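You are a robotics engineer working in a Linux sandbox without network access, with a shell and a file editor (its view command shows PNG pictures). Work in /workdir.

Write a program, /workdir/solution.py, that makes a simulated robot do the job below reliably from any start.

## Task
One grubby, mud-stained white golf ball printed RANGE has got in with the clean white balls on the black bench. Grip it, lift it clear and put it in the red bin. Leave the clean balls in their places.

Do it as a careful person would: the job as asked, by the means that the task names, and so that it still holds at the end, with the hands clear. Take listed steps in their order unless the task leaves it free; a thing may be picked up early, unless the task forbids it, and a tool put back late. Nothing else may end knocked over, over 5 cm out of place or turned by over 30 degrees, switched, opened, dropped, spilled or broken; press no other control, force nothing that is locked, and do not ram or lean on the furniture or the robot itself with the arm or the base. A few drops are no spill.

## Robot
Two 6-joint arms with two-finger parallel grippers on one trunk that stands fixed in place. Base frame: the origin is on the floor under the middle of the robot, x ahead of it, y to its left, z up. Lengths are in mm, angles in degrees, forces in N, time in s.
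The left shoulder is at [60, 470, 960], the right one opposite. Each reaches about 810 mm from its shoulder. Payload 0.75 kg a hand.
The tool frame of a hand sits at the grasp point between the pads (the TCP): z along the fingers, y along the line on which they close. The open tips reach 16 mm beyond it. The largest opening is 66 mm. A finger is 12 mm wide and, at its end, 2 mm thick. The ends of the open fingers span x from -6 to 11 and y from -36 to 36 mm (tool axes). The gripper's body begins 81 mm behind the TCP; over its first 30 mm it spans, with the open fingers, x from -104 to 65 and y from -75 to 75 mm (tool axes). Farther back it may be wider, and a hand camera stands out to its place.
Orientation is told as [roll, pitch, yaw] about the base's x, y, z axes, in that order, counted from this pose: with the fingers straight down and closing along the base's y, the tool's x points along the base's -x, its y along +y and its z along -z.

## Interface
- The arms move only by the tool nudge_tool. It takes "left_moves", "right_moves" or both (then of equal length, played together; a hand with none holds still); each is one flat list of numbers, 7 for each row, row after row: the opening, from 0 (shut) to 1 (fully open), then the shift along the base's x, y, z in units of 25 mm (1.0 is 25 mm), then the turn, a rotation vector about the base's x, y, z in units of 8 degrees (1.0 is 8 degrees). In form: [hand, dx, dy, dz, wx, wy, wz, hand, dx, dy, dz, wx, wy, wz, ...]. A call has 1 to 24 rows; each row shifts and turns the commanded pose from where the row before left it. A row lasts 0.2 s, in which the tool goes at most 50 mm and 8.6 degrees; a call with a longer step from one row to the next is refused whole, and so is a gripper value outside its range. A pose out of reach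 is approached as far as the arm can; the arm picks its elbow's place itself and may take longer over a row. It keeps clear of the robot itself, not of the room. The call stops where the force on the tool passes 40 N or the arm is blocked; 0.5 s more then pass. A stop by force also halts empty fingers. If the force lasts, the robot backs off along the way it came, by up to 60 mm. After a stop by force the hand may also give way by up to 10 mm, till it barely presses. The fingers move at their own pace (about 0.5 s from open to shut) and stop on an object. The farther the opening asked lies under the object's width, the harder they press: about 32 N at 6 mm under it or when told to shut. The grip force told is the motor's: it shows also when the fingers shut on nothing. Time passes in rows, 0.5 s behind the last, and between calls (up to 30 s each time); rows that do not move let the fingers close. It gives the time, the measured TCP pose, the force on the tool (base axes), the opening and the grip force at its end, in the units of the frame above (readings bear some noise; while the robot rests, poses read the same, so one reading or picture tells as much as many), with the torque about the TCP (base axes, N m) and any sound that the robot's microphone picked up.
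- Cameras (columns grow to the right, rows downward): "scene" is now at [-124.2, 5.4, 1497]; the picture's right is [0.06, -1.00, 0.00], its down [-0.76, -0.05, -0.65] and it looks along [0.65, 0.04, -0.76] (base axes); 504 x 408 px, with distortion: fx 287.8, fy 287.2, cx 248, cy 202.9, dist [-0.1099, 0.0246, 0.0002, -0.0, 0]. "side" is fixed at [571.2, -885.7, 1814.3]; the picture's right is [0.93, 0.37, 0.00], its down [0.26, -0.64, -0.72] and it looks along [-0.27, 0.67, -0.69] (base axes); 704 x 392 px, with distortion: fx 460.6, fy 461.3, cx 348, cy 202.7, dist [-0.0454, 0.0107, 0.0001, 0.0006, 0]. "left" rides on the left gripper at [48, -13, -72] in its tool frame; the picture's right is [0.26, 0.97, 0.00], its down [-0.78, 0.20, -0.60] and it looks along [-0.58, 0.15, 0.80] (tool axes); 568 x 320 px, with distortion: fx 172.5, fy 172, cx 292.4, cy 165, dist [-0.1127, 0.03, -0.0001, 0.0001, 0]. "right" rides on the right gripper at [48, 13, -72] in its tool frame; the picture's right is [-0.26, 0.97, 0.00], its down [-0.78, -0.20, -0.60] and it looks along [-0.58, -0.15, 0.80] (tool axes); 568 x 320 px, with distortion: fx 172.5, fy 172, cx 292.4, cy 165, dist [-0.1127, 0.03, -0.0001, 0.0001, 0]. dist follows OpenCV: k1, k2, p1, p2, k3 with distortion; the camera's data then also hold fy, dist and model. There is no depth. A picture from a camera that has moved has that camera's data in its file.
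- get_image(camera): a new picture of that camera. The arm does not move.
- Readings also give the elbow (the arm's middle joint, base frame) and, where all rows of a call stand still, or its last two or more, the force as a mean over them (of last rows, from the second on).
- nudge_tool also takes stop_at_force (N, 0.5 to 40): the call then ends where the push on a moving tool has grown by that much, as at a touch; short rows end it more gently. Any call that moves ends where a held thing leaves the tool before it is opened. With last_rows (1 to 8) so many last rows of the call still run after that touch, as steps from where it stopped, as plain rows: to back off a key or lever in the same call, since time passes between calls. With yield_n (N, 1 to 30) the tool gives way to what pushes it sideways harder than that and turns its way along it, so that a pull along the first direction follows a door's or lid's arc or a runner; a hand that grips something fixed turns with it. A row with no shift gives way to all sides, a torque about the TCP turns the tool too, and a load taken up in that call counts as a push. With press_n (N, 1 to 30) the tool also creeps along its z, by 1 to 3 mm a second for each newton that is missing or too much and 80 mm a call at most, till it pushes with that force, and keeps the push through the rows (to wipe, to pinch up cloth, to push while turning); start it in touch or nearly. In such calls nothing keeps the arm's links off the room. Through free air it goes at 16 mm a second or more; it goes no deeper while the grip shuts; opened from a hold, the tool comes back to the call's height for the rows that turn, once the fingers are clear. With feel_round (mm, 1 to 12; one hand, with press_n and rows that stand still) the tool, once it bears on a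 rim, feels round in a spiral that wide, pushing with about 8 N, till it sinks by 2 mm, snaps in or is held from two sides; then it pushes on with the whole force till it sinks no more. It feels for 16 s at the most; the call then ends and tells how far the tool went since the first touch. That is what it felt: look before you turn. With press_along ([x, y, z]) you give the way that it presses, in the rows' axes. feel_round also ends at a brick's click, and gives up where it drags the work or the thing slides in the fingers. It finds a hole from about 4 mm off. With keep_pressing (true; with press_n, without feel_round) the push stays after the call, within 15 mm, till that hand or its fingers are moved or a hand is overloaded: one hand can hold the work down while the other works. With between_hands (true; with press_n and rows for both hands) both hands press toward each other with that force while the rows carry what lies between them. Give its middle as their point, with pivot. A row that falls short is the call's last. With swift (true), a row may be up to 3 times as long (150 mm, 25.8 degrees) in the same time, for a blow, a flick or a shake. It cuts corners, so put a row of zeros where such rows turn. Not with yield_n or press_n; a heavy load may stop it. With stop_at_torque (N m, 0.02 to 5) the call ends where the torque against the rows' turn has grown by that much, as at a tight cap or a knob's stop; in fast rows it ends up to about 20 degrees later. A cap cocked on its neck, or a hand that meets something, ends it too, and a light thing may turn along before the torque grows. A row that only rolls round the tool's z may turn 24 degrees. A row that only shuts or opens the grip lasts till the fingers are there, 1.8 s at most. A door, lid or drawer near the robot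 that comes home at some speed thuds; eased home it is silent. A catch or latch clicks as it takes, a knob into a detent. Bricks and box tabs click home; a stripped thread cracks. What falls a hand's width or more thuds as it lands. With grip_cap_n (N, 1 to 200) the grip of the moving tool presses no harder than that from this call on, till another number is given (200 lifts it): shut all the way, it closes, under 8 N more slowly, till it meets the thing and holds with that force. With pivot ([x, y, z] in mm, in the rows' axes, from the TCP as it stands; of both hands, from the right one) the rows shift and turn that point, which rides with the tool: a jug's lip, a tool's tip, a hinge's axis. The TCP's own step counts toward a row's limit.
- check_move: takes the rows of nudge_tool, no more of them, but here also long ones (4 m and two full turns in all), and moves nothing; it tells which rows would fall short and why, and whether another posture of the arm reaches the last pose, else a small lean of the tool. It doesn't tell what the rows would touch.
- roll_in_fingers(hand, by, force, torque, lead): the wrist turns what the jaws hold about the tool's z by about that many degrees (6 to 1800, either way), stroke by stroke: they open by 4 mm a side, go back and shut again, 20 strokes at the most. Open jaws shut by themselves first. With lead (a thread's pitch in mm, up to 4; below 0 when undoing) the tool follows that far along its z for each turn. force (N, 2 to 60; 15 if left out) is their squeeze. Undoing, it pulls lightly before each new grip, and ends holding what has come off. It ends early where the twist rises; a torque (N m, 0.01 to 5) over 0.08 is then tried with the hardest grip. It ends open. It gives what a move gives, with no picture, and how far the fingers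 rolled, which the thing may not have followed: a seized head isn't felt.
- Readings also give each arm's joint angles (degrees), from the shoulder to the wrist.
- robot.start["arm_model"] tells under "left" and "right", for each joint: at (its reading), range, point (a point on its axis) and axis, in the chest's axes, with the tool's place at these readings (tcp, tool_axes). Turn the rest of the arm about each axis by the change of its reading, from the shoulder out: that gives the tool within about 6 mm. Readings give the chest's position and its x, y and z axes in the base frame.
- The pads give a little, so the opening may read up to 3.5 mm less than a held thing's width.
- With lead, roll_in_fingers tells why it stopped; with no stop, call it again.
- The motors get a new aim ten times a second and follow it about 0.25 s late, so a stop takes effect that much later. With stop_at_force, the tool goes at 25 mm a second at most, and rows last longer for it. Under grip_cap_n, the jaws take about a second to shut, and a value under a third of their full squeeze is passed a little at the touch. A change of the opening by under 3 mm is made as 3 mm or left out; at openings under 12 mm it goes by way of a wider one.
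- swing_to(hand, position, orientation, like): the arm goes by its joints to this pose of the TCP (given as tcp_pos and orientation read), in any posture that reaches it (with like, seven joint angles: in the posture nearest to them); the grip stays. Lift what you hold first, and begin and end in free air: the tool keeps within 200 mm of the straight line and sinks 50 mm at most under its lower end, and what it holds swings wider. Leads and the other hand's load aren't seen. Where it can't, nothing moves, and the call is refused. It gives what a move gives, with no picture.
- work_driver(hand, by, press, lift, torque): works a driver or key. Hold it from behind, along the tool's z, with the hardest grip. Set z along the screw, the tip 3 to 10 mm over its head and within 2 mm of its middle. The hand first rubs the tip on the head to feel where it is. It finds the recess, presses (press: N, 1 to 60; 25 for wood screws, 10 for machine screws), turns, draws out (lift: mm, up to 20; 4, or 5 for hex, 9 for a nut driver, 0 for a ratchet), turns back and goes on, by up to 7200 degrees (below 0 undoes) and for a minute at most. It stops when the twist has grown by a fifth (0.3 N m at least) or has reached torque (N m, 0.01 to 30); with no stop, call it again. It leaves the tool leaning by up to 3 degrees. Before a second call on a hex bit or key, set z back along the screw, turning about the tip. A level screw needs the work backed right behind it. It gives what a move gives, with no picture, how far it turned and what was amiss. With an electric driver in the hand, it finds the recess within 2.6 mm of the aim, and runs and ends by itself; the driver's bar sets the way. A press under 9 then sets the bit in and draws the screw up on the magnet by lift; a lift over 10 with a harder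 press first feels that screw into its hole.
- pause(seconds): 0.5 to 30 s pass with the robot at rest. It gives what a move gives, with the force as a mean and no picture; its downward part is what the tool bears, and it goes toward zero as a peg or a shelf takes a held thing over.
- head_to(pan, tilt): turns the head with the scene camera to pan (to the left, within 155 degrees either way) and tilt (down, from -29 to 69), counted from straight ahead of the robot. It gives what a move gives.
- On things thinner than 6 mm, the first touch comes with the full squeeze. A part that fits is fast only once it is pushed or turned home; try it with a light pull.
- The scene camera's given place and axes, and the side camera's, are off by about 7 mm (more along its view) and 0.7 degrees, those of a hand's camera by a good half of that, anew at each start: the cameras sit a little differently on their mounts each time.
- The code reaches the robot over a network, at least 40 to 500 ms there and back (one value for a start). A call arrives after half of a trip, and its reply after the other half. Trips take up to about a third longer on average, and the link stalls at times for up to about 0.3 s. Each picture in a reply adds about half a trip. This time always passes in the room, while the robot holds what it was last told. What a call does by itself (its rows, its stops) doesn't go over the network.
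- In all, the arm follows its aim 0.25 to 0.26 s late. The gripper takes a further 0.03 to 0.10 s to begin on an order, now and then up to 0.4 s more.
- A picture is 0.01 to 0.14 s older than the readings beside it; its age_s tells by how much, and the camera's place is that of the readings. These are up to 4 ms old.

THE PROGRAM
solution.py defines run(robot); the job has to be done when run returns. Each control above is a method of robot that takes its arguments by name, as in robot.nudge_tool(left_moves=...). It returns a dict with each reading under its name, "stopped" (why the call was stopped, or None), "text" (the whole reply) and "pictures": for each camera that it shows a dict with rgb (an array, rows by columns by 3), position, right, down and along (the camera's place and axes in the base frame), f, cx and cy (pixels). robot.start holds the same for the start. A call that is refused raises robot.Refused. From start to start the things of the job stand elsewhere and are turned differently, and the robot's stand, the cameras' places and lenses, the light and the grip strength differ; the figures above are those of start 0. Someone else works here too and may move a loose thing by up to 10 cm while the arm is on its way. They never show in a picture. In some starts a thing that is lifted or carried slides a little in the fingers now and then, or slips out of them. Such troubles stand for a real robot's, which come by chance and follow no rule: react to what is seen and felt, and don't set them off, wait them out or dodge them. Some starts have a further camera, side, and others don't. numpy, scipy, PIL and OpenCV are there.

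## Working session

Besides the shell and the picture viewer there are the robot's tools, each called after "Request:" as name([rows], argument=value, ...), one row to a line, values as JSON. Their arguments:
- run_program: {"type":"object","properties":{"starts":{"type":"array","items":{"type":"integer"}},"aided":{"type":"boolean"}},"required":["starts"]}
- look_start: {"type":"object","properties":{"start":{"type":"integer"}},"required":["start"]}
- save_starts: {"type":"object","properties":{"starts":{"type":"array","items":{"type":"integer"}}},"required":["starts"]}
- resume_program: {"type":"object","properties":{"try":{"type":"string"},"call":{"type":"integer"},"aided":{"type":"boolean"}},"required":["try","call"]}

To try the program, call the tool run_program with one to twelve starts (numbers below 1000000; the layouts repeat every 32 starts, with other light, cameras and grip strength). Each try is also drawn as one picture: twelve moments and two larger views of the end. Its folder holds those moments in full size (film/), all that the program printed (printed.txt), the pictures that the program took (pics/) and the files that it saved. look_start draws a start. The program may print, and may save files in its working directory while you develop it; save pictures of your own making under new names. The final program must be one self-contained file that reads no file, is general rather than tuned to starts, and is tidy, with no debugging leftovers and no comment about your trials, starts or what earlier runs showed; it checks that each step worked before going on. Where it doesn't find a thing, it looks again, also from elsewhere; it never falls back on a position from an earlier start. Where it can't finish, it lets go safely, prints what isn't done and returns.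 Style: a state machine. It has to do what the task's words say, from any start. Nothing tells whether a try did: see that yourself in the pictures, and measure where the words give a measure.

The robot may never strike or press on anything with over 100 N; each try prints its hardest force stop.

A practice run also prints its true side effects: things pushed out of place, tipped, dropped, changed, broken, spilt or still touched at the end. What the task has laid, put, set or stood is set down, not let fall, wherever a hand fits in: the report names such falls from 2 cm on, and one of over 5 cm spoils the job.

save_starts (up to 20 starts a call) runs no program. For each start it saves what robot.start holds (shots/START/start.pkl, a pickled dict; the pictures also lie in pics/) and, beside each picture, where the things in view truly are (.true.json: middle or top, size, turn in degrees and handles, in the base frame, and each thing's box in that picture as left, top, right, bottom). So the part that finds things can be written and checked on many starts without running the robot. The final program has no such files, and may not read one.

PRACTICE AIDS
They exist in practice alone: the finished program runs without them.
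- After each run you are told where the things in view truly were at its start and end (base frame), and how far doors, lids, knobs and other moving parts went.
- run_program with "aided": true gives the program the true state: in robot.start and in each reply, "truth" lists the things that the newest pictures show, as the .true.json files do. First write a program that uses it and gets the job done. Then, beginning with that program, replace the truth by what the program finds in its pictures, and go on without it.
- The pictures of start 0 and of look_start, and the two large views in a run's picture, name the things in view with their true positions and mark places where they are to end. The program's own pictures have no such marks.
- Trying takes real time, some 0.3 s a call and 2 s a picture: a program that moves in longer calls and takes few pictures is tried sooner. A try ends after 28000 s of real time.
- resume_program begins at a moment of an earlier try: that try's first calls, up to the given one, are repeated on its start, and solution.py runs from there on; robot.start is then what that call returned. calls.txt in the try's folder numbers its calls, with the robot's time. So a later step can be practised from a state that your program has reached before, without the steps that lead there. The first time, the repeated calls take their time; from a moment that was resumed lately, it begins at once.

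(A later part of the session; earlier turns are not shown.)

```bash
cd /workdir && cat dev/p2_bin.py dev/p3_plan.py
```

```text
# --------------------------------------------------------------------------- seeing the bin

BIN_RIM = np.array([73.2, 115.8, 125.0])      # corners of its outline, in its own axes
BIN_FOOT = np.array([69.8, 111.3, 0.0])
BIN_POST = 9.0


def bin_pose(x, y, yaw):
    return Pose([x, y, BENCH_Z], turn(UP * yaw))


def bin_edges():
    """Points along the bin's edges and the way that each edge runs."""
    low = BIN_FOOT + (BIN_RIM - BIN_FOOT) * BIN_LOW_WALL / BIN_HEIGHT - [BIN_POST, 0, 0]
    front, mirror = np.array([1, -1, 1]), np.array([-1, 1, 1])
    sides = [(BIN_FOOT, BIN_FOOT * front), (BIN_RIM, BIN_RIM * front), (BIN_FOOT, BIN_RIM),
             (BIN_FOOT * front, BIN_RIM * front), (low * front, (BIN_RIM - [BIN_POST, 0, 0]) * front)]
    edges = sides + [(a * mirror, b * mirror) for a, b in sides]
    edges += [(a, a * mirror) for a in (BIN_FOOT, BIN_FOOT * front, BIN_RIM, low * front)]
    share = np.linspace(0.08, 0.92, 18)[:, None]
    return (np.concatenate([a + (b - a) * share for a, b in edges]),
            np.concatenate([unit(b - a) + 0 * share for a, b in edges]))


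def hits_bin(eye, rays):
    """Which rays (in the bin's axes) meet it, rather than pass by or through its open parts."""
    slope = (BIN_RIM - BIN_FOOT) / BIN_HEIGHT
    faces = np.array([[0, 0, 1], [0, -1, -slope[1]], [0, 1, -slope[1]],
                      [1, 0, -slope[0]], [-1, 0, -slope[0]], [0, 0, -1]])
    limits = np.array([BIN_RIM[2], BIN_FOOT[1], BIN_FOOT[1], BIN_FOOT[0], BIN_FOOT[0], 0])
    rate = faces @ rays.T + 1e-9
    reach = (limits - faces @ eye)[:, None] / rate
    enter, leave = np.where(rate < 0, reach, 0).max(0), np.where(rate > 0, reach, 1e9).min(0)

    def is_open(distance):
        x, y, z = (eye + rays * distance[:, None]).T
        top = (z > BIN_RIM[2] - 0.01) & (np.abs(x) < BIN_RIM[0] - 3)
        front = (-y - slope[1] * z > BIN_FOOT[1] - 0.01) & (z > BIN_LOW_WALL)
        return top | (front & (np.abs(x) < BIN_RIM[0] - BIN_POST))

    return (enter < leave) & ~(is_open(enter) & is_open(leave))


def red_region(view):
    """The pixels of the bin's red with what they enclose, and a smooth measure of redness."""
    red, green, blue = np.moveaxis(blur(view.rgb, 0.7), 2, 0)
    redness = red - np.maximum(green, blue) - np.maximum(green - blue, 0)
    mask = ((redness > 0.3 * (red + 20)) & (red > 45)).astype(np.uint8)
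    outlines = cv2.findContours(mask, cv2.RETR_EXTERNAL, cv2.CHAIN_APPROX_SIMPLE)[0]
    mask = np.zeros_like(mask)
    cv2.drawContours(mask, [c for c in outlines if cv2.contourArea(c) > 40], -1, 1, -1)
    inside = cv2.erode(mask, np.ones((5, 5))) > 0
    return mask, np.where(inside, np.maximum(redness, 70), redness)


def bin_outline(view, hidden, redness, pose, reach):
    """Match the outline of a bin at a pose to red edges: model points, pixels, normals, count."""
    points, ways = bin_edges()
    camera = pose.inverse() @ view.pose
    pixels, normals = outline_normals(view, points, ways, camera)
    seen = view.shows(pixels, 5) & (camera.inner(points)[:, 2] > 20)
    points, pixels, normals = points[seen], pixels[seen], normals[seen]
    step = normals * np.maximum(1.5, 4 * view.focal[0] / camera.inner(points)[:, 2:])
    before, after = (hits_bin(camera.place, view.rays(pixels + s * step, camera)) for s in (-1, 1))
    normals = np.where(before[:, None], normals, -normals)
    found, strength = nearest_edges(redness, pixels, normals, reach)
    falls = sample(redness, found - normals) > sample(redness, found + normals)
    due = (before != after) & (sample(hidden, pixels) == 0)
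    used = due & falls & (strength > 10) & (sample(hidden, found) == 0)
    return points[used], found[used], normals[used], due.sum()


def settle_bin(view, hidden, pose_for, spread, start=None):
    """Fit pose_for(change) to the bin's outline: the change and the share of outline met."""
    redness = red_region(view)[1]
    change = np.zeros(len(spread)) if start is None else start
    for reach in (6, 4, 2.5):
        points, found, normals, due = bin_outline(view, hidden, redness, pose_for(change), reach)

        def misses(c):
            return np.sum((view.project(pose_for(c).outer(points)) - found) * normals, 1)

        change = least_squares(lambda c: np.r_[misses(c), np.tile(c / spread, 16) / 4], change,
                               loss="soft_l1", x_scale=spread).x
    return change, np.sum(np.abs(misses(change)) < 1.5) / max(due, 35)


def overlap_scorer(view, hidden, near, radius, step):
    """A function that tells how well a bin's pose covers the red around a point."""
    pixels = view.pixel_grid(step).reshape(-1, 2)
    rays = view.rays(pixels)
    used = (sample(hidden, pixels) == 0) & (norm(np.cross(rays, near - view.pose.place)) < radius)
    rays, red = rays[used], sample(red_region(view)[0], pixels[used]) > 0

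    def overlap(pose):
        hit = hits_bin(pose.inner(view.pose.place), rays @ pose.axes)
        return np.sum(hit & red) / max(np.sum(hit | red), 1)

    return overlap


def find_bin(view, hidden, known=None):
    """The bin's pose from a picture of the whole bench (the known one, if it fits), or None."""
    _, _, stats, middles = cv2.connectedComponentsWithStats(red_region(view)[0])
    places = view.on_level(middles[1:], BENCH_Z + BIN_HEIGHT / 2)
    areas = stats[1:, cv2.CC_STAT_AREA] * (norm(places[:, :2]) < 1100)
    if not np.any(areas > 300):
        return None
    near = places[areas.argmax()]
    overlap = overlap_scorer(view, hidden, near, 220, 3)

    def score(samples):
        return np.array([overlap(bin_pose(*s)) for s in samples])

    guesses = [climb(score, [*near[:2], yaw], [25, 25, 20], 4, 50) for yaw in range(0, 360, 60)]
    rough, cover = max((climb(score, guess, [6, 6, 4], 4, 40)
                        for guess, _ in sorted(guesses, key=lambda g: -g[1])[:3]), key=lambda g: g[1])

    def pose_for(change):
        return bin_pose(*(rough + change))

    change, met = settle_bin(view, hidden, pose_for, np.array([30.0, 30.0, 10.0]))
    pose = pose_for(change)
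    note("find_bin", cover, met, known and overlap(known), pose.place)  #DBG
    if known and (overlap(known) > max(cover - 0.06, 0.7) or (
            norm(pose.place - known.place) < 15 and abs(pose.axes[:, 0] @ known.axes[:, 0]) > 0.99)):
        return known
    return pose if cover > 0.7 and met > 0.5 else None


def refine_bin(view, hidden, rough, tcp, doubt):
    """From a hand camera: the bin's pose, the hand's turn from its reading, the fit's quality."""
    def pose_for(change):
        back = turn(-change[3:])
        return Pose(tcp + back @ (rough.place + change[:3] - tcp), back @ rough.axes)

    spread = doubt * np.array([14.0, 12.0, 5.0, 3.0, 3.0, 3.0])
    overlap = overlap_scorer(view, hidden, rough.outer(UP * 60), 230, 6)
    start, _ = climb(lambda samples: np.array([overlap(pose_for(s)) for s in samples])
                     - 0.002 * np.sum((samples / spread) ** 2, 1), np.zeros(6), spread, 6, 80)
    change, met = settle_bin(view, hidden, pose_for, spread, start)
    note("refine_bin", overlap(pose_for(change)), met, change)  #DBG
    quality = met * overlap(pose_for(change)) * np.all(np.abs(change / spread) < 3.5)
    return rough.moved(change[:3]), change[3:], quality


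# --------------------------------------------------------------------------- the robot's shape

def finger_points(opening, sign):
    """Points on a finger's surface, in the tool's axes."""
    points = []
    for z in (16, 11, 6, 0, -7, -15, -25, -37, -50, -65, -78):
        low = np.interp(-z, [-16, 50, 60], [-3, -26, -20])
        high = np.interp(-z, [-16, 30, 48, 60], [8, 17, 29, 20])
        inner = np.interp(-z, [-16, 55], [0, 7])
        outer = np.interp(-z, [-16, 40], [2.5, 27])
        points += [[x, sign * (opening / 2 + y), z] for x, y in
                   ((low, inner), (high, inner), (low, outer), (high, outer), ((low + high) / 2, outer))]
    return np.array(points)


def hand_spheres(side, opening):
    """Spheres (x, y, z, radius) that make up a hand, in the tool's axes."""
    fingers = np.vstack([finger_points(opening, sign) for sign in (-1, 1)])
    rail = [[x, y, z, 5] for x in (-14, 14) for y in np.linspace(-71, 71, 11) for z in (-86, -99)]
    cameras = [[54, 15 if side == "right" else -15, -85, 14], [28, 0, -97, 12],
               [-70, 0, -128, 24], [-95, 0, -118, 26]]
    wrist = [[-15, 0, -122, 32], [-12, 0, -145, 32], [-10, 0, -170, 34], [-5, 0, -200, 38]]
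    return np.vstack([np.c_[fingers, np.zeros(len(fingers))], rail, cameras, wrist])


def hidden_by_fingers(view, tool, opening, ball):
    """The pixels of a hand camera that its fingers and the ball in them cover."""
    mask = np.zeros(view.rgb.shape[:2], np.uint8)
    outlines = [] if ball is None else [ball_outline(view, tool.outer(ball), 24, 1.1)]
    for sign in (-1, 1):
        pixels = view.project(tool.outer(finger_points(opening, sign)))
        outlines += [pixels[i:i + 10] for i in range(0, len(pixels) - 5, 5)]
    for outline in outlines:
        hull = cv2.convexHull(np.clip(outline, -3000, 3000).astype(np.int32))
        cv2.fillConvexPoly(mask, hull, 1)
    return cv2.dilate(mask, np.ones((13, 13)))


def hidden_by_spheres(view, spheres):
    mask = np.zeros(view.rgb.shape[:2], np.uint8)
    depths = view.pose.inner(spheres[:, :3])[:, 2]
    for pixel, depth, radius in zip(view.project(spheres[:, :3]), depths, spheres[:, 3]):
        if depth > 60 and view.shows(pixel, -100):
            size = int(view.focal[0] * (radius + 18) / depth) + 1
            cv2.circle(mask, (int(pixel[0]), int(pixel[1])), size, 1, -1)
    return mask


# --------------------------------------------------------------------------- planning
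# A waypoint is six numbers: the place of the ball's seat between the fingers, and a stance.

SEAT = np.array([2.3, 0.0, 8.5])        # where a ball is held, in the tool's axes
NARROW_OPENING = 52.0
EASY_STRAIN = 1.5                       # up to here the elbow is well bent
BIN_INSIDE = np.array([67.0, 106.0, 108.0])     # to its side, back and front walls
CARRY_Z = BENCH_Z + BIN_HEIGHT + BALL_R + 35


def bin_distance(points, pose, wall=4.0):
    """Distance to the walls of the bin, taken as 2 * wall thick from their inner faces."""
    local = pose.inner(points)
    local[..., 0] = np.abs(local[..., 0])
    side, back, front = BIN_INSIDE + wall
    return np.minimum.reduce([
        box_distance(local, [side, wall, 0], [wall, BIN_HALF[1] + wall, BIN_HEIGHT]),
        box_distance(local, [0, back, 0], [side, wall, BIN_HEIGHT]),
        box_distance(local, [0, -front, 0], [side + wall, wall, BIN_LOW_WALL])])


def hand_at(arm, waypoints, seat):
    """The hand's spheres (centres, radii) at waypoints, and how much each strains the arm."""
    axes = lean(waypoints[:, 3:])
    spheres = hand_spheres(arm.side, NARROW_OPENING)
    centres = (spheres[:, :3] - seat) @ np.swapaxes(axes, 1, 2) + waypoints[:, None, :3]
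    wrist = waypoints[:, :3] - axes @ seat - WRIST_TO_TCP * axes[..., 2] @ turn(arm.twist)
    stretch = np.interp(norm(wrist - SHOULDER[arm.side]),
                        [0, 330, 560, 587, 597, 1597], [330, 0, 0, EASY_STRAIN, 7, 3000])
    beyond = [norm(waypoints[:, 3:5]) - 68, np.abs(waypoints[:, 5] - bearing(arm.side, wrist)) - 125]
    return centres, spheres[:, 3], stretch + 3 * np.maximum(beyond, 0).sum(0)


def outward(arm, place, tilt, roll=0.0):
    """The stance that leans away from the shoulder."""
    return np.r_[tilt * unit((place - SHOULDER[arm.side])[:2]), bearing(arm.side, place) + roll]


def backed_off(waypoint, distance):
    return waypoint - np.r_[distance * lean(waypoint[3:])[:, 2], 0, 0, 0]


def overhead(arm, waypoint):
    """A waypoint at carrying height, in easy reach, with the fingers pointing at the given one."""
    rise = (CARRY_Z - waypoint[2]) / np.cos(np.radians(norm(waypoint[3:5])))
    inward = np.r_[-outward(arm, waypoint[:3], 1)[:2], 0, 0, 0, 0]
    options = backed_off(waypoint, rise) + np.arange(0, 100, 4)[:, None] * inward
    return options[np.maximum(hand_at(arm, options, SEAT)[2], EASY_STRAIN / 2).argmin()]


def plan_grasp(arm, ball, distance):
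    """The stance that keeps the hand farthest from all else on its way in, and its merit."""
    backs = np.array([0.0, 12.0, 30.0, 70.0])

    def merit(stances):
        places = ball - lean(stances)[:, None, :, 2] * backs[:, None]
        path = np.concatenate([places, stances[:, None] + 0 * places], -1).reshape(-1, 6)
        centres, radii, strain = hand_at(arm, path, SEAT)
        gap = (distance(centres) - radii).reshape(len(stances), -1).min(1)
        ease = norm(stances[:, :2]) + 0.3 * np.abs(stances[:, 2] - bearing(arm.side, ball))
        return np.minimum(gap, 12) - strain.reshape(len(stances), -1).max(1) - 0.02 * ease

    return max((climb(merit, outward(arm, ball, 25, roll), [18, 18, 25], 7, 90)
                for roll in (-80, -25, 25, 80)), key=lambda plan: plan[1])


def plan_release(arm, seat, bin_):
    """The way into the bin: a waypoint over it, one at its floor or nearest to it, their merit."""
    share = np.linspace(0, 1, 7)[:, None]
    floor = BIN_FLOOR + BALL_R

    def ends(samples):
        inside = np.clip(samples[:, :3], [-45, -85, 0], [45, 85, 140])
        low = np.c_[bin_.outer(inside + floor * UP), samples[:, 3:6]]
        high = low + np.c_[samples[:, 6:8], CARRY_Z - low[:, 2], samples[:, 8:], np.zeros(len(low))]
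        return high, low

    def merit(samples):
        high, low = ends(samples)
        path = (low[:, None] + (high - low)[:, None] * share).reshape(-1, 6)
        centres, radii, strain = hand_at(arm, path, seat)
        gap = np.minimum((bin_distance(centres, bin_, 100) - radii).min(1),
                         bin_distance(path[:, :3], bin_, 100) - BALL_R)
        gap = gap.reshape(len(samples), -1).min(1)
        over_floor = (centres[::len(share), :, 2] - radii).min(1) - bin_.place[2] - BIN_FLOOR
        ease = norm(samples[:, 3:5]) + norm(samples[:, 8:]) + 0.3 * norm(samples[:, 6:8])
        return (np.interp(gap, [-100, 4, 9, 18], [-600, 0, 10, 15]) - 0.02 * ease
                - 2 * np.maximum(4 - over_floor, 0) - strain.reshape(len(samples), -1).max(1)
                - np.interp(samples[:, 2], [-100, 0, 10, 30, 140], [1, 0, 3, 20, 240]))

    spread = np.array([18, 35, 15, 12, 12, 20, 20, 20, 8, 8])
    through_front = 35 * np.r_[bin_.axes[:2, 1], 0]
    starts = [np.r_[0, 0, 8, stance, -stance[:2], outward(arm, bin_.place, 8)[:2]]
              for roll in (-100, -60, -20, 20, 60, 100)
              for stance in (outward(arm, bin_.place, 18, roll),
                             outward(arm, bin_.place, 5, roll) + through_front)]
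    rough = sorted((climb(merit, start, spread, 8, 100) for start in starts), key=lambda p: -p[1])
    best, score = max((climb(merit, start, spread / 3, 18, 140) for start, _ in rough[:3]),
                      key=lambda plan: plan[1])
    high, low = ends(best[None])
    return high[0], low[0], score
```

```bash
cd /workdir && cat dev/p4_arm.py dev/p9_dbg.py dev/build.sh
```

```text
# --------------------------------------------------------------------------- the robot

FRICTION_PLAY = 50.0        # how far a command may run ahead before the arm must have followed
HEAD_POSES = [(0, 42), (-22, 40), (22, 40), (0, 58)]


class Setback(Exception):
    """A step did not work."""


class Arm:
    """One arm, with what its camera has shown about the errors of its readings."""

    def __init__(self, body, side):
        self.body, self.side = body, side
        self.twist = np.zeros(3)        # how far the hand is turned from its reading
        self.seat = SEAT
        self.opening = FULL_OPENING
        self.way_out = None             # the free waypoint from which it went into a tight place
        self.told_mount = self.tool().inverse() @ View(body.robot.start["pictures"][side]).pose
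        self.mount, self.mount_quality = self.told_mount, 0.4

    def reading(self, name):
        return np.array(self.body.readings[f"{self.side}_{name}"])

    def tool(self):
        axes = Rotation.from_euler("xyz", self.reading("orientation"), degrees=True).as_matrix()
        return Pose(self.reading("tcp_pos"), turn(self.twist) @ axes @ FINGERS_DOWN)

    def waypoint(self):
        tool = self.tool()
        return np.r_[tool.outer(self.seat), stance_of(tool.axes, bearing(self.side, tool.place))]

    def holds_ball(self):
        return self.opening == 0 and 25 < self.reading("width") < 2 * BALL_R + 4

    def spheres(self):
        """Spheres that make up the whole arm, in the base frame."""
        tool, hand = self.tool(), hand_spheres(self.side, self.reading("width"))
        hand = np.vstack([hand, np.r_[self.seat, BALL_R]])
        joints = SHOULDER[self.side], self.reading("elbow"), tool.outer(-WRIST_TO_TCP * UP)
        links = np.vstack([np.linspace(*joints[:2], 10), np.linspace(*joints[1:], 10)])
        return np.vstack([np.c_[tool.outer(hand[:, :3]), hand[:, 3]],
                          np.c_[links, np.full(len(links), 40)]])

    def look(self):
        """A picture from the hand's camera, and the pose of the tool as it was taken."""
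        view = self.body.look(self.side)
        tool = (view.pose @ self.told_mount.inverse()).moved(0, self.twist)
        if self.mount_quality < 0.85 and self.opening > 0:
            mount, quality = calibrate_mount(view, self.told_mount, self.reading("width"))
            note("mount", self.side, mount.place, quality)  #DBG
            if quality > self.mount_quality:
                self.mount, self.mount_quality = mount, quality
        view.pose = tool @ self.mount
        return view, tool

    def correct(self, rotvec):
        self.twist = turn_between(np.eye(3), turn(rotvec) @ turn(self.twist))

    def play(self, steps):
        """Send rows of shifts and turns; tells whether all of them ran."""
        rows = np.c_[np.full(len(steps), self.opening / FULL_OPENING), steps]
        for part in np.array_split(rows, np.ceil(len(rows) / 24)):
            moves = {f"{self.side}_moves": part.ravel().tolist()}
            self.body.readings = self.body.robot.nudge_tool(**moves)
            if self.body.readings["stopped"]:
                note("STOP", self.body.readings["stopped"][:150])  #DBG
                return False
        return True

    def set_opening(self, opening):
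        self.opening = opening
        self.play(np.zeros((5, 6)))

    def travel(self, goal, step):
        """Send the hand straight to a waypoint at step mm a row; tells whether no stop came."""
        start, laden = self.waypoint(), self.holds_ball()
        count = max(norm((goal - start)[:3]) / step, norm((goal - start)[3:]) / 6, 1)
        path = np.linspace(start, goal, int(np.ceil(count)) + 1)
        axes = lean(path[:, 3:])
        shifts = np.diff(path[:, :3] - axes @ self.seat, axis=0)
        turns = turn_between(axes[:-1], axes[1:]) @ turn(self.twist)
        through = self.play(np.vstack([np.c_[shifts / 25, turns / 8], np.zeros((2, 6))]))
        if not through:
            self.set_opening(self.opening)
        if laden and not self.holds_ball():
            raise Setback("the ball slipped out of the fingers")
        return through

    def miss(self, goal):
        return norm((goal - self.waypoint()) * [1, 1, 1, 0.4, 0.4, 0.4])

    def settle(self, goal, within=25.0, step=20.0):
        """Go to a waypoint and make up for what the soft joints fall short."""
        for _ in range(5):
            if self.miss(goal) < within:
                return
            self.travel(goal, step)
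        if self.miss(goal) > within + 12:
            raise Setback(f"the {self.side} hand did not get to its place")

    def follow(self, start, goal):
        """Creep along a line, back onto it at each stride; gives the distance left at the end."""
        length, way = norm((goal - start)[:3]), unit((goal - start)[:3])
        left = (goal - self.waypoint())[:3] @ way
        owed = stalls = stops = 0
        while left > 1.5 and owed < FRICTION_PLAY and stalls < (2 if left < 8 else 6) and stops < 8:
            stride = min(left, 14.0)
            through = self.travel(goal + (start - goal) * min((left - stride) / length, 1), 8)
            before, left = left, (goal - self.waypoint())[:3] @ way
            owed = owed + stride - (before - left) if through else 0
            stalls = stalls + 1 if before - left < 1 else 0
            stops += not through
        return left

    def withdraw(self):
        if self.way_out is not None:
            if self.miss(self.way_out) > 25:
                self.follow(self.waypoint(), self.way_out)
                self.settle(self.way_out)
            self.way_out = None

    def park(self):
        self.withdraw()
        if abs(self.waypoint()[1]) < 420:
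            self.settle(np.r_[SHOULDER[self.side] + [240, 0, 200], 10, 0, 0], 40, 35)


class Body:
    """The robot with its latest readings."""

    def __init__(self, robot):
        self.robot, self.readings = robot, robot.start
        self.arms = [Arm(self, side) for side in ("left", "right")]

    def look(self, camera):
        return View(self.robot.get_image(camera=camera)["pictures"][camera])

    def overviews(self):
        """Pictures of the bench from one viewpoint after another, and what the arms hide."""
        viewpoints = [("scene", head) for head in HEAD_POSES]
        if "side" in self.robot.start["pictures"]:
            viewpoints.append(("side", None))
        for camera, head in viewpoints:
            if head and norm(np.subtract(self.readings["head pan, tilt"], head)) > 2:
                self.readings = self.robot.head_to(pan=head[0], tilt=head[1])
            view = self.look(camera)
            yield view, hidden_by_spheres(view, np.vstack([arm.spheres() for arm in self.arms]))

    def wait(self, seconds):
        self.readings = self.robot.pause(seconds=seconds)

    def other(self, arm):
        return self.arms[1 - self.arms.index(arm)]




import pickle as _pk, traceback as _tb
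np.set_printoptions(suppress=True, precision=1, linewidth=250, legacy='1.25')
_OUT=[]; _LOG=[]
def _fmt(a):
    if isinstance(a,(list,tuple)): return '('+' '.join(_fmt(x) for x in a)+')'
    if isinstance(a,(float,np.floating)): return '%.2f'%a
    return ' '.join(str(a).split())
def note(*a): _OUT.append(' '.join(_fmt(x) for x in a)); _LOG.append(('note',_OUT[-1]))
class _Spy:
    def __init__(s,r): s._r=r; s.start=r.start; s.Refused=r.Refused; s.n=0; _LOG.append(('start',r.start))
    def __getattr__(s,name):
        def call(**kw):
            r=getattr(s._r,name)(**kw); s.n+=1; _LOG.append((name,r))
            if name=='get_image':
                note('  #%d pic'%s.n,kw['camera'],*[(t['name'][:6],np.array(t['centre']),t['yaw']) for t in r.get('truth',[])[:2]])
            return r
        return call
_travel=Arm.travel
def _t(self,goal,*a,**k):
    try: return _travel(self,goal,*a,**k)
    finally: note('  #%d'%self.body.robot.n,self.side[0],'t',self.body.readings['t'],goal,'err',self.waypoint()-goal,'F',self.reading('contact_force'),'w',self.reading('width'),self.body.readings['stopped'] or '')
Arm.travel=_t
_so=Arm.set_opening
def _s(self,o,*a,**k):
    try: _so(self,o,*a,**k)
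    finally: note('  #%d'%self.body.robot.n,self.side[0],'open',o,self.waypoint(),'F',self.reading('contact_force'),'w',self.reading('width'),self.reading('grasp_force'),self.body.readings['stopped'] or '')
Arm.set_opening=_s
_lk=Arm.look
def _l(self):
    v,t=_lk(self); _LOG.append(('look',dict(side=self.side,cam=(v.pose.place,v.pose.axes),tool=(t.place,t.axes),width=float(self.reading('width')),seat=self.seat,opening=self.opening))); return v,t
Arm.look=_l
_run=run
def run(robot):
    try: _run(_Spy(robot))
    except Exception: note(_tb.format_exc()); print(_tb.format_exc()[-600:])
    finally:
        open('out.txt','w').write('\n'.join(_OUT)+'\n'); _pk.dump(_LOG,open('log.pkl','wb'))
cd /workdir/dev
if [ "$1" = final ]; then cat p[0-5]_*.py | grep -v '#DBG' > ../solution.py; else cat p[0-5]_*.py p9_dbg.py $2 > ../solution.py; fi
python3 -m py_compile ../solution.py
```

```bash
cd /workdir && cat dev/p5_job.py
```

```text
# --------------------------------------------------------------------------- the job

PASS_PLACE = np.array([420.0, 0.0, CARRY_Z + 10])
MOST_VISITS = 10


def ball_near(arm, place, within):
    """Where a hand's camera shows a ball near a place, or None."""
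    view, tool = arm.look()
    spheres = find_spheres(view, place, within, within)
    note("ball_near", [(tool.inner(s.place), s.place - place, s.support, s.mud, s.light) for s in spheres])  #DBG
    return next((s.place for s in spheres
                 if s.support > 0.5 and norm(s.place - place) < 1.3 * within), None)


def in_bin(place, pose):
    local = pose.inner(place)
    return np.all(np.abs(local[:2]) < BIN_HALF - 5) and local[2] < BIN_HEIGHT


class Job:
    """The state machine. Each state is a method that returns the next state, or None at the end."""

    def __init__(self, robot):
        self.body = Body(robot)
        self.arm = self.body.arms[0]    # the arm at work
        self.bin = None                 # its pose as the head sees it
        self.ball = None                # where the stained ball was seen last
        self.picked = False             # whether it has left its place in the tray
        self.clean = np.zeros((0, 3))   # the clean balls around that place
        self.leads = []                 # places where it may be, still to be inspected
        self.ruled_out = []
        self.near_bin = None            # the bin's pose as the hand at work sees it
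        self.way_in = None              # waypoints over the bin and at its floor
        self.visits = Counter()

    def run(self):
        state = self.survey
        while state:
            self.visits[state] += 1
            note("STATE", state.__name__)  #DBG
            if self.visits[state] > MOST_VISITS:
                return self.give_up(state.__name__)
            try:
                state = state()
            except (Setback, self.body.robot.Refused) as reason:
                print(f"{state.__name__}: {reason}")
                state = self.recover

    # ----- what the states share

    def locate_bin(self):
        poses = (find_bin(view, hidden, self.bin) for view, hidden in self.body.overviews())
        return next((pose for pose in poses if pose), None)

    def sight_bin(self, guesses, doubt):
        """Fix the bin's place as the working hand's camera has it; tells whether that worked."""
        arm = self.arm
        view, tool = arm.look()
        hidden = hidden_by_fingers(view, tool, arm.reading("width"), arm.seat)
        fits = [refine_bin(view, hidden, guess, tool.place, doubt) for guess in guesses]
        best = max(fit[2] for fit in fits)
        pose, error, quality = next(fit for fit in fits if fit[2] > best - 0.1)
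        if quality > 0.5:
            self.near_bin = pose
            arm.correct(error)
        note("sight_bin", [f[2] for f in fits], pose.place, arm.twist)  #DBG
        return quality > 0.5

    def clearance(self, points):
        """Distance to the bench, the bin, the clean balls and the tray under them."""
        gap = np.minimum(points[..., 2] - BENCH_Z, bin_distance(points, self.bin))
        for place in self.clean[np.argsort(norm(self.clean - self.ball))[:8]]:
            tray = box_distance(points, place - (TRAY_BALL_Z - BENCH_Z) * UP, TRAY_AROUND_BALL)
            gap = np.minimum.reduce([gap, tray, norm(points - place) - BALL_R])
        return gap

    def check_hold(self):
        """Make sure that the ball is in the fingers, and note where it sits in them."""
        arm = self.arm
        if not arm.holds_ball():
            raise Setback("the ball is not in the fingers")
        seen = ball_near(arm, arm.waypoint()[:3], 12)
        if seen is not None:
            arm.seat = arm.tool().inner(seen) * [1, 0, 1]

    def square_with_tray(self, tool, grid, cells):
        """Use the level, regular tray to correct the hand's reading and to place its balls."""
        square = 90 * np.round(turn_between(np.eye(3), grid.axes)[2] / 90)
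        error = np.clip(turn_between(grid.axes, turn(square * UP)), -8, 8)
        self.arm.correct(error)
        mend = tool.moved(0, error) @ tool.inverse()
        low, high = cells.min(0), cells.max(0) + 1
        cells = np.mgrid[low[0]:high[0], low[1]:high[1], 0:1].reshape(3, -1).T
        places = (mend @ grid).outer(cells * TRAY_PITCH)
        self.ball = mend.outer(self.ball)
        self.clean = places[norm(places - self.ball) > BALL_R]
        note("tray", error, self.ball, len(cells), len(self.clean))  #DBG

    # ----- the states

    def survey(self):
        """Find the bin and the places where the stained ball may be."""
        for arm in self.body.arms:
            arm.park()
        self.bin = self.locate_bin()
        if self.bin is None:
            return self.survey
        for view, hidden in self.body.overviews():
            leads = stains(view, hidden)[:3]
            if self.picked:
                leads += lone_balls(view, hidden)[:2]
                leads += [self.bin.outer(np.array([0, y, BIN_FLOOR + BALL_R])) for y in (-50, 50)]
            self.leads = [lead for lead in leads
                          if all(norm(lead - place) > 40 for place in self.ruled_out)]
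            if self.leads:
                return self.inspect
        self.ruled_out = []
        return self.survey

    def inspect(self):
        """Look at each lead from close by, till the stained ball shows."""
        for lead in self.leads:
            arm = self.arm = min(self.body.arms, key=lambda a: norm(lead - SHOULDER[a.side]))
            self.body.other(arm).park()
            arm.opening, arm.seat = FULL_OPENING, SEAT
            tilt = np.interp(norm(lead - SHOULDER[arm.side]), [500, 750], [5, 45])
            arm.settle(overhead(arm, np.r_[lead, outward(arm, lead, tilt, 15)]), 25, 35)
            view, tool = arm.look()
            spheres = find_spheres(view, lead, 130, 45)
            note("inspect", lead, [(s.place, s.support, s.mud, s.light) for s in sorted(spheres, key=lambda s: -s.mud)])  #DBG
            ball = max((s for s in spheres if s.support > 0.6), key=lambda s: s.mud, default=None)
            if ball and ball.mud > (0.07 if self.picked else 0.13):
                self.ball, self.ruled_out = ball.place, []
                if in_bin(self.ball, self.bin):
                    return self.finish
                tray = fit_tray(view, spheres)
                if tray:
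                    self.square_with_tray(tool, *tray)
                elif not self.picked:
                    self.clean = np.reshape([s.place for s in spheres if s is not ball], (-1, 3))
                return self.approach
            self.ruled_out.append(lead)
        return self.survey

    def approach(self):
        """Bring the open fingers around the ball, looking again on the way."""
        arm = self.arm
        stance, merit = plan_grasp(arm, self.ball, self.clearance)
        note("grasp", stance, merit)  #DBG
        if merit < -6:
            raise Setback("no hand gets at the ball")
        arm.opening = NARROW_OPENING
        arm.settle(overhead(arm, np.r_[self.ball, stance]))
        arm.way_out = overhead(arm, np.r_[self.ball, stance])
        self.close_in(arm, stance, ((100, 8), (50, 3), (24, 2), (0, 1.5)))
        return self.grip

    def close_in(self, arm, stance, stages):
        """Near the ball in stages of (distance, accuracy), and find it anew after each."""
        for distance, accuracy in stages:
            arm.settle(backed_off(np.r_[self.ball, stance], distance), accuracy, 6 + distance / 8)
            seen = ball_near(arm, self.ball, 12 + distance / 4)
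            if seen is None:
                raise Setback("the ball is not where it was")
            self.ball = seen
        arm.settle(np.r_[self.ball, stance], 3, 6)
        if norm(arm.waypoint()[:3] - self.ball) > 6:
            raise Setback("the fingers did not get around the ball")

    def grip(self):
        self.arm.set_opening(0)
        self.picked = True
        if not self.arm.holds_ball():
            raise Setback("the fingers missed the ball")
        return self.lift

    def lift(self):
        self.arm.withdraw()
        self.check_hold()
        return self.choose_hand

    def choose_hand(self):
        """Keep the ball in this hand if it gets to the bin's floor about as well as the other."""
        arm = self.arm
        pose = self.locate_bin()
        if pose is not self.bin:
            arm.settle(np.r_[PASS_PLACE + [0, SHOULDER[arm.side][1] / 2, 0], 10, 0, 0])
            pose = self.locate_bin()
            if pose is None:
                return self.choose_hand
            self.bin = pose
        merit = plan_release(arm, arm.seat, self.bin)[2]
        note("own merit", pose.place, merit)  #DBG
        if merit < 11 and plan_release(self.body.other(arm), SEAT, self.bin)[2] > merit + 1.5:
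            return self.hand_over
        return self.carry

    def hand_over(self):
        """Pass the ball to the other hand, whose fingers close across those that hold it."""
        giver, taker = self.arm, self.body.other(self.arm)
        inward = -np.sign(SHOULDER[giver.side][1])
        giver.settle(np.r_[PASS_PLACE, 0, 60 * inward, 90 * inward], 15)
        self.ball, stance = giver.waypoint()[:3], np.array([0, -60 * inward, 0])
        taker.opening, taker.seat = FULL_OPENING, SEAT
        taker.settle(backed_off(np.r_[self.ball, stance], 100), 20, 30)
        taker.way_out = taker.waypoint()
        self.close_in(taker, stance, ((100, 20), (40, 3), (0, 1.5)))
        taker.set_opening(0)
        if not taker.holds_ball():
            raise Setback("the other hand missed the ball")
        self.arm, taker.way_out = taker, None
        giver.way_out = backed_off(giver.waypoint(), 60)
        giver.set_opening(FULL_OPENING)
        giver.park()
        self.check_hold()
        return self.carry

    def carry(self):
        """Take the ball to where the hand's camera sees the bin, then over the bin."""
        arm = self.arm
        way = (self.bin.place - SHOULDER[arm.side]) * [1, 1, 0]
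        place = SHOULDER[arm.side] + unit(way) * np.clip(norm(way) - 110, 270, 480)
        roll = (-25, 0, 25)[self.visits[self.carry] % 3]
        arm.settle(np.r_[place[:2], CARRY_Z + 40, outward(arm, place, 10, roll)])
        if self.locate_bin() is not self.bin:
            return self.choose_hand
        self.check_hold()
        if not self.sight_bin([self.bin, self.bin.moved(0, 180 * UP)], 1.0):
            return self.carry
        high, low, merit = plan_release(arm, arm.seat, self.near_bin)
        note("release", high, low, merit)  #DBG
        arm.settle(high, 12)
        if self.locate_bin() is not self.bin:
            return self.choose_hand
        planned = self.near_bin.place
        self.sight_bin([self.near_bin], 0.4)
        self.way_in = np.array([high, low]) + np.r_[self.near_bin.place - planned, 0, 0, 0]
        return self.lower

    def lower(self):
        """Take the ball down to the bin's floor."""
        arm, (high, low) = self.arm, self.way_in
        arm.way_out = high
        if arm.follow(high, low) > 8 + 5 * self.visits[self.lower]:
            raise Setback("the hand did not get down into the bin")
        pose = self.locate_bin()
        if pose and not in_bin(arm.waypoint()[:3], pose):
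            raise Setback("the bin is not around the ball")
        return self.release

    def release(self):
        self.ball = self.arm.waypoint()[:3]
        self.arm.set_opening(NARROW_OPENING)
        if self.arm.reading("width") < 2 * BALL_R + 3:
            return self.release
        return self.verify

    def verify(self):
        """See that the ball stays behind as the hand draws back, and that the bin stands."""
        arm, (high, low) = self.arm, self.way_in
        arm.follow(low, low + 0.3 * (high - low))
        seen = ball_near(arm, np.r_[self.ball[:2], BENCH_Z + BIN_FLOOR + BALL_R], 50)
        arm.park()
        if seen is None or not in_bin(seen, self.near_bin) or self.locate_bin() is not self.bin:
            return self.survey
        return self.finish

    def finish(self):
        for arm in self.body.arms:
            arm.park()
        print("Done: the stained ball lies in the red bin.")

    def recover(self):
        """Get the hands clear, then go on from wherever the ball is now."""
        self.body.wait(1.5)
        if not self.arm.holds_ball() and self.body.other(self.arm).holds_ball():
            self.arm = self.body.other(self.arm)
        for arm in self.body.arms:
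            if arm is not self.arm or not arm.holds_ball():
                arm.set_opening(max(arm.opening, NARROW_OPENING))
                arm.park()
        return self.lift if self.arm.holds_ball() else self.survey

    def give_up(self, step):
        """Lay the ball on a free part of the bench if it is in a hand, and draw back."""
        print(f"Not done: the stained ball is not known to be in the bin; '{step}' kept failing.")
        arm = self.arm
        try:
            if arm.holds_ball():
                arm.withdraw()
                places = np.mgrid[360:481:40, -160:361:40, 0:1].reshape(3, -1).T + (BENCH_Z + BALL_R) * UP
                room = np.minimum(norm(places - self.bin.place), 260) - norm(places - SHOULDER[arm.side]) / 2
                self.ball = places[room.argmax()]
                low = np.r_[self.ball, plan_grasp(arm, self.ball, self.clearance)[0]]
                arm.settle(overhead(arm, low))
                arm.way_out = arm.waypoint()
                arm.follow(arm.way_out, low)
                arm.set_opening(NARROW_OPENING)
            for arm in self.body.arms:
                arm.park()
        except (Setback, self.body.robot.Refused) as reason:
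            print(f"The hands may not be clear: {reason}")


def run(robot):
    Job(robot).run()
```

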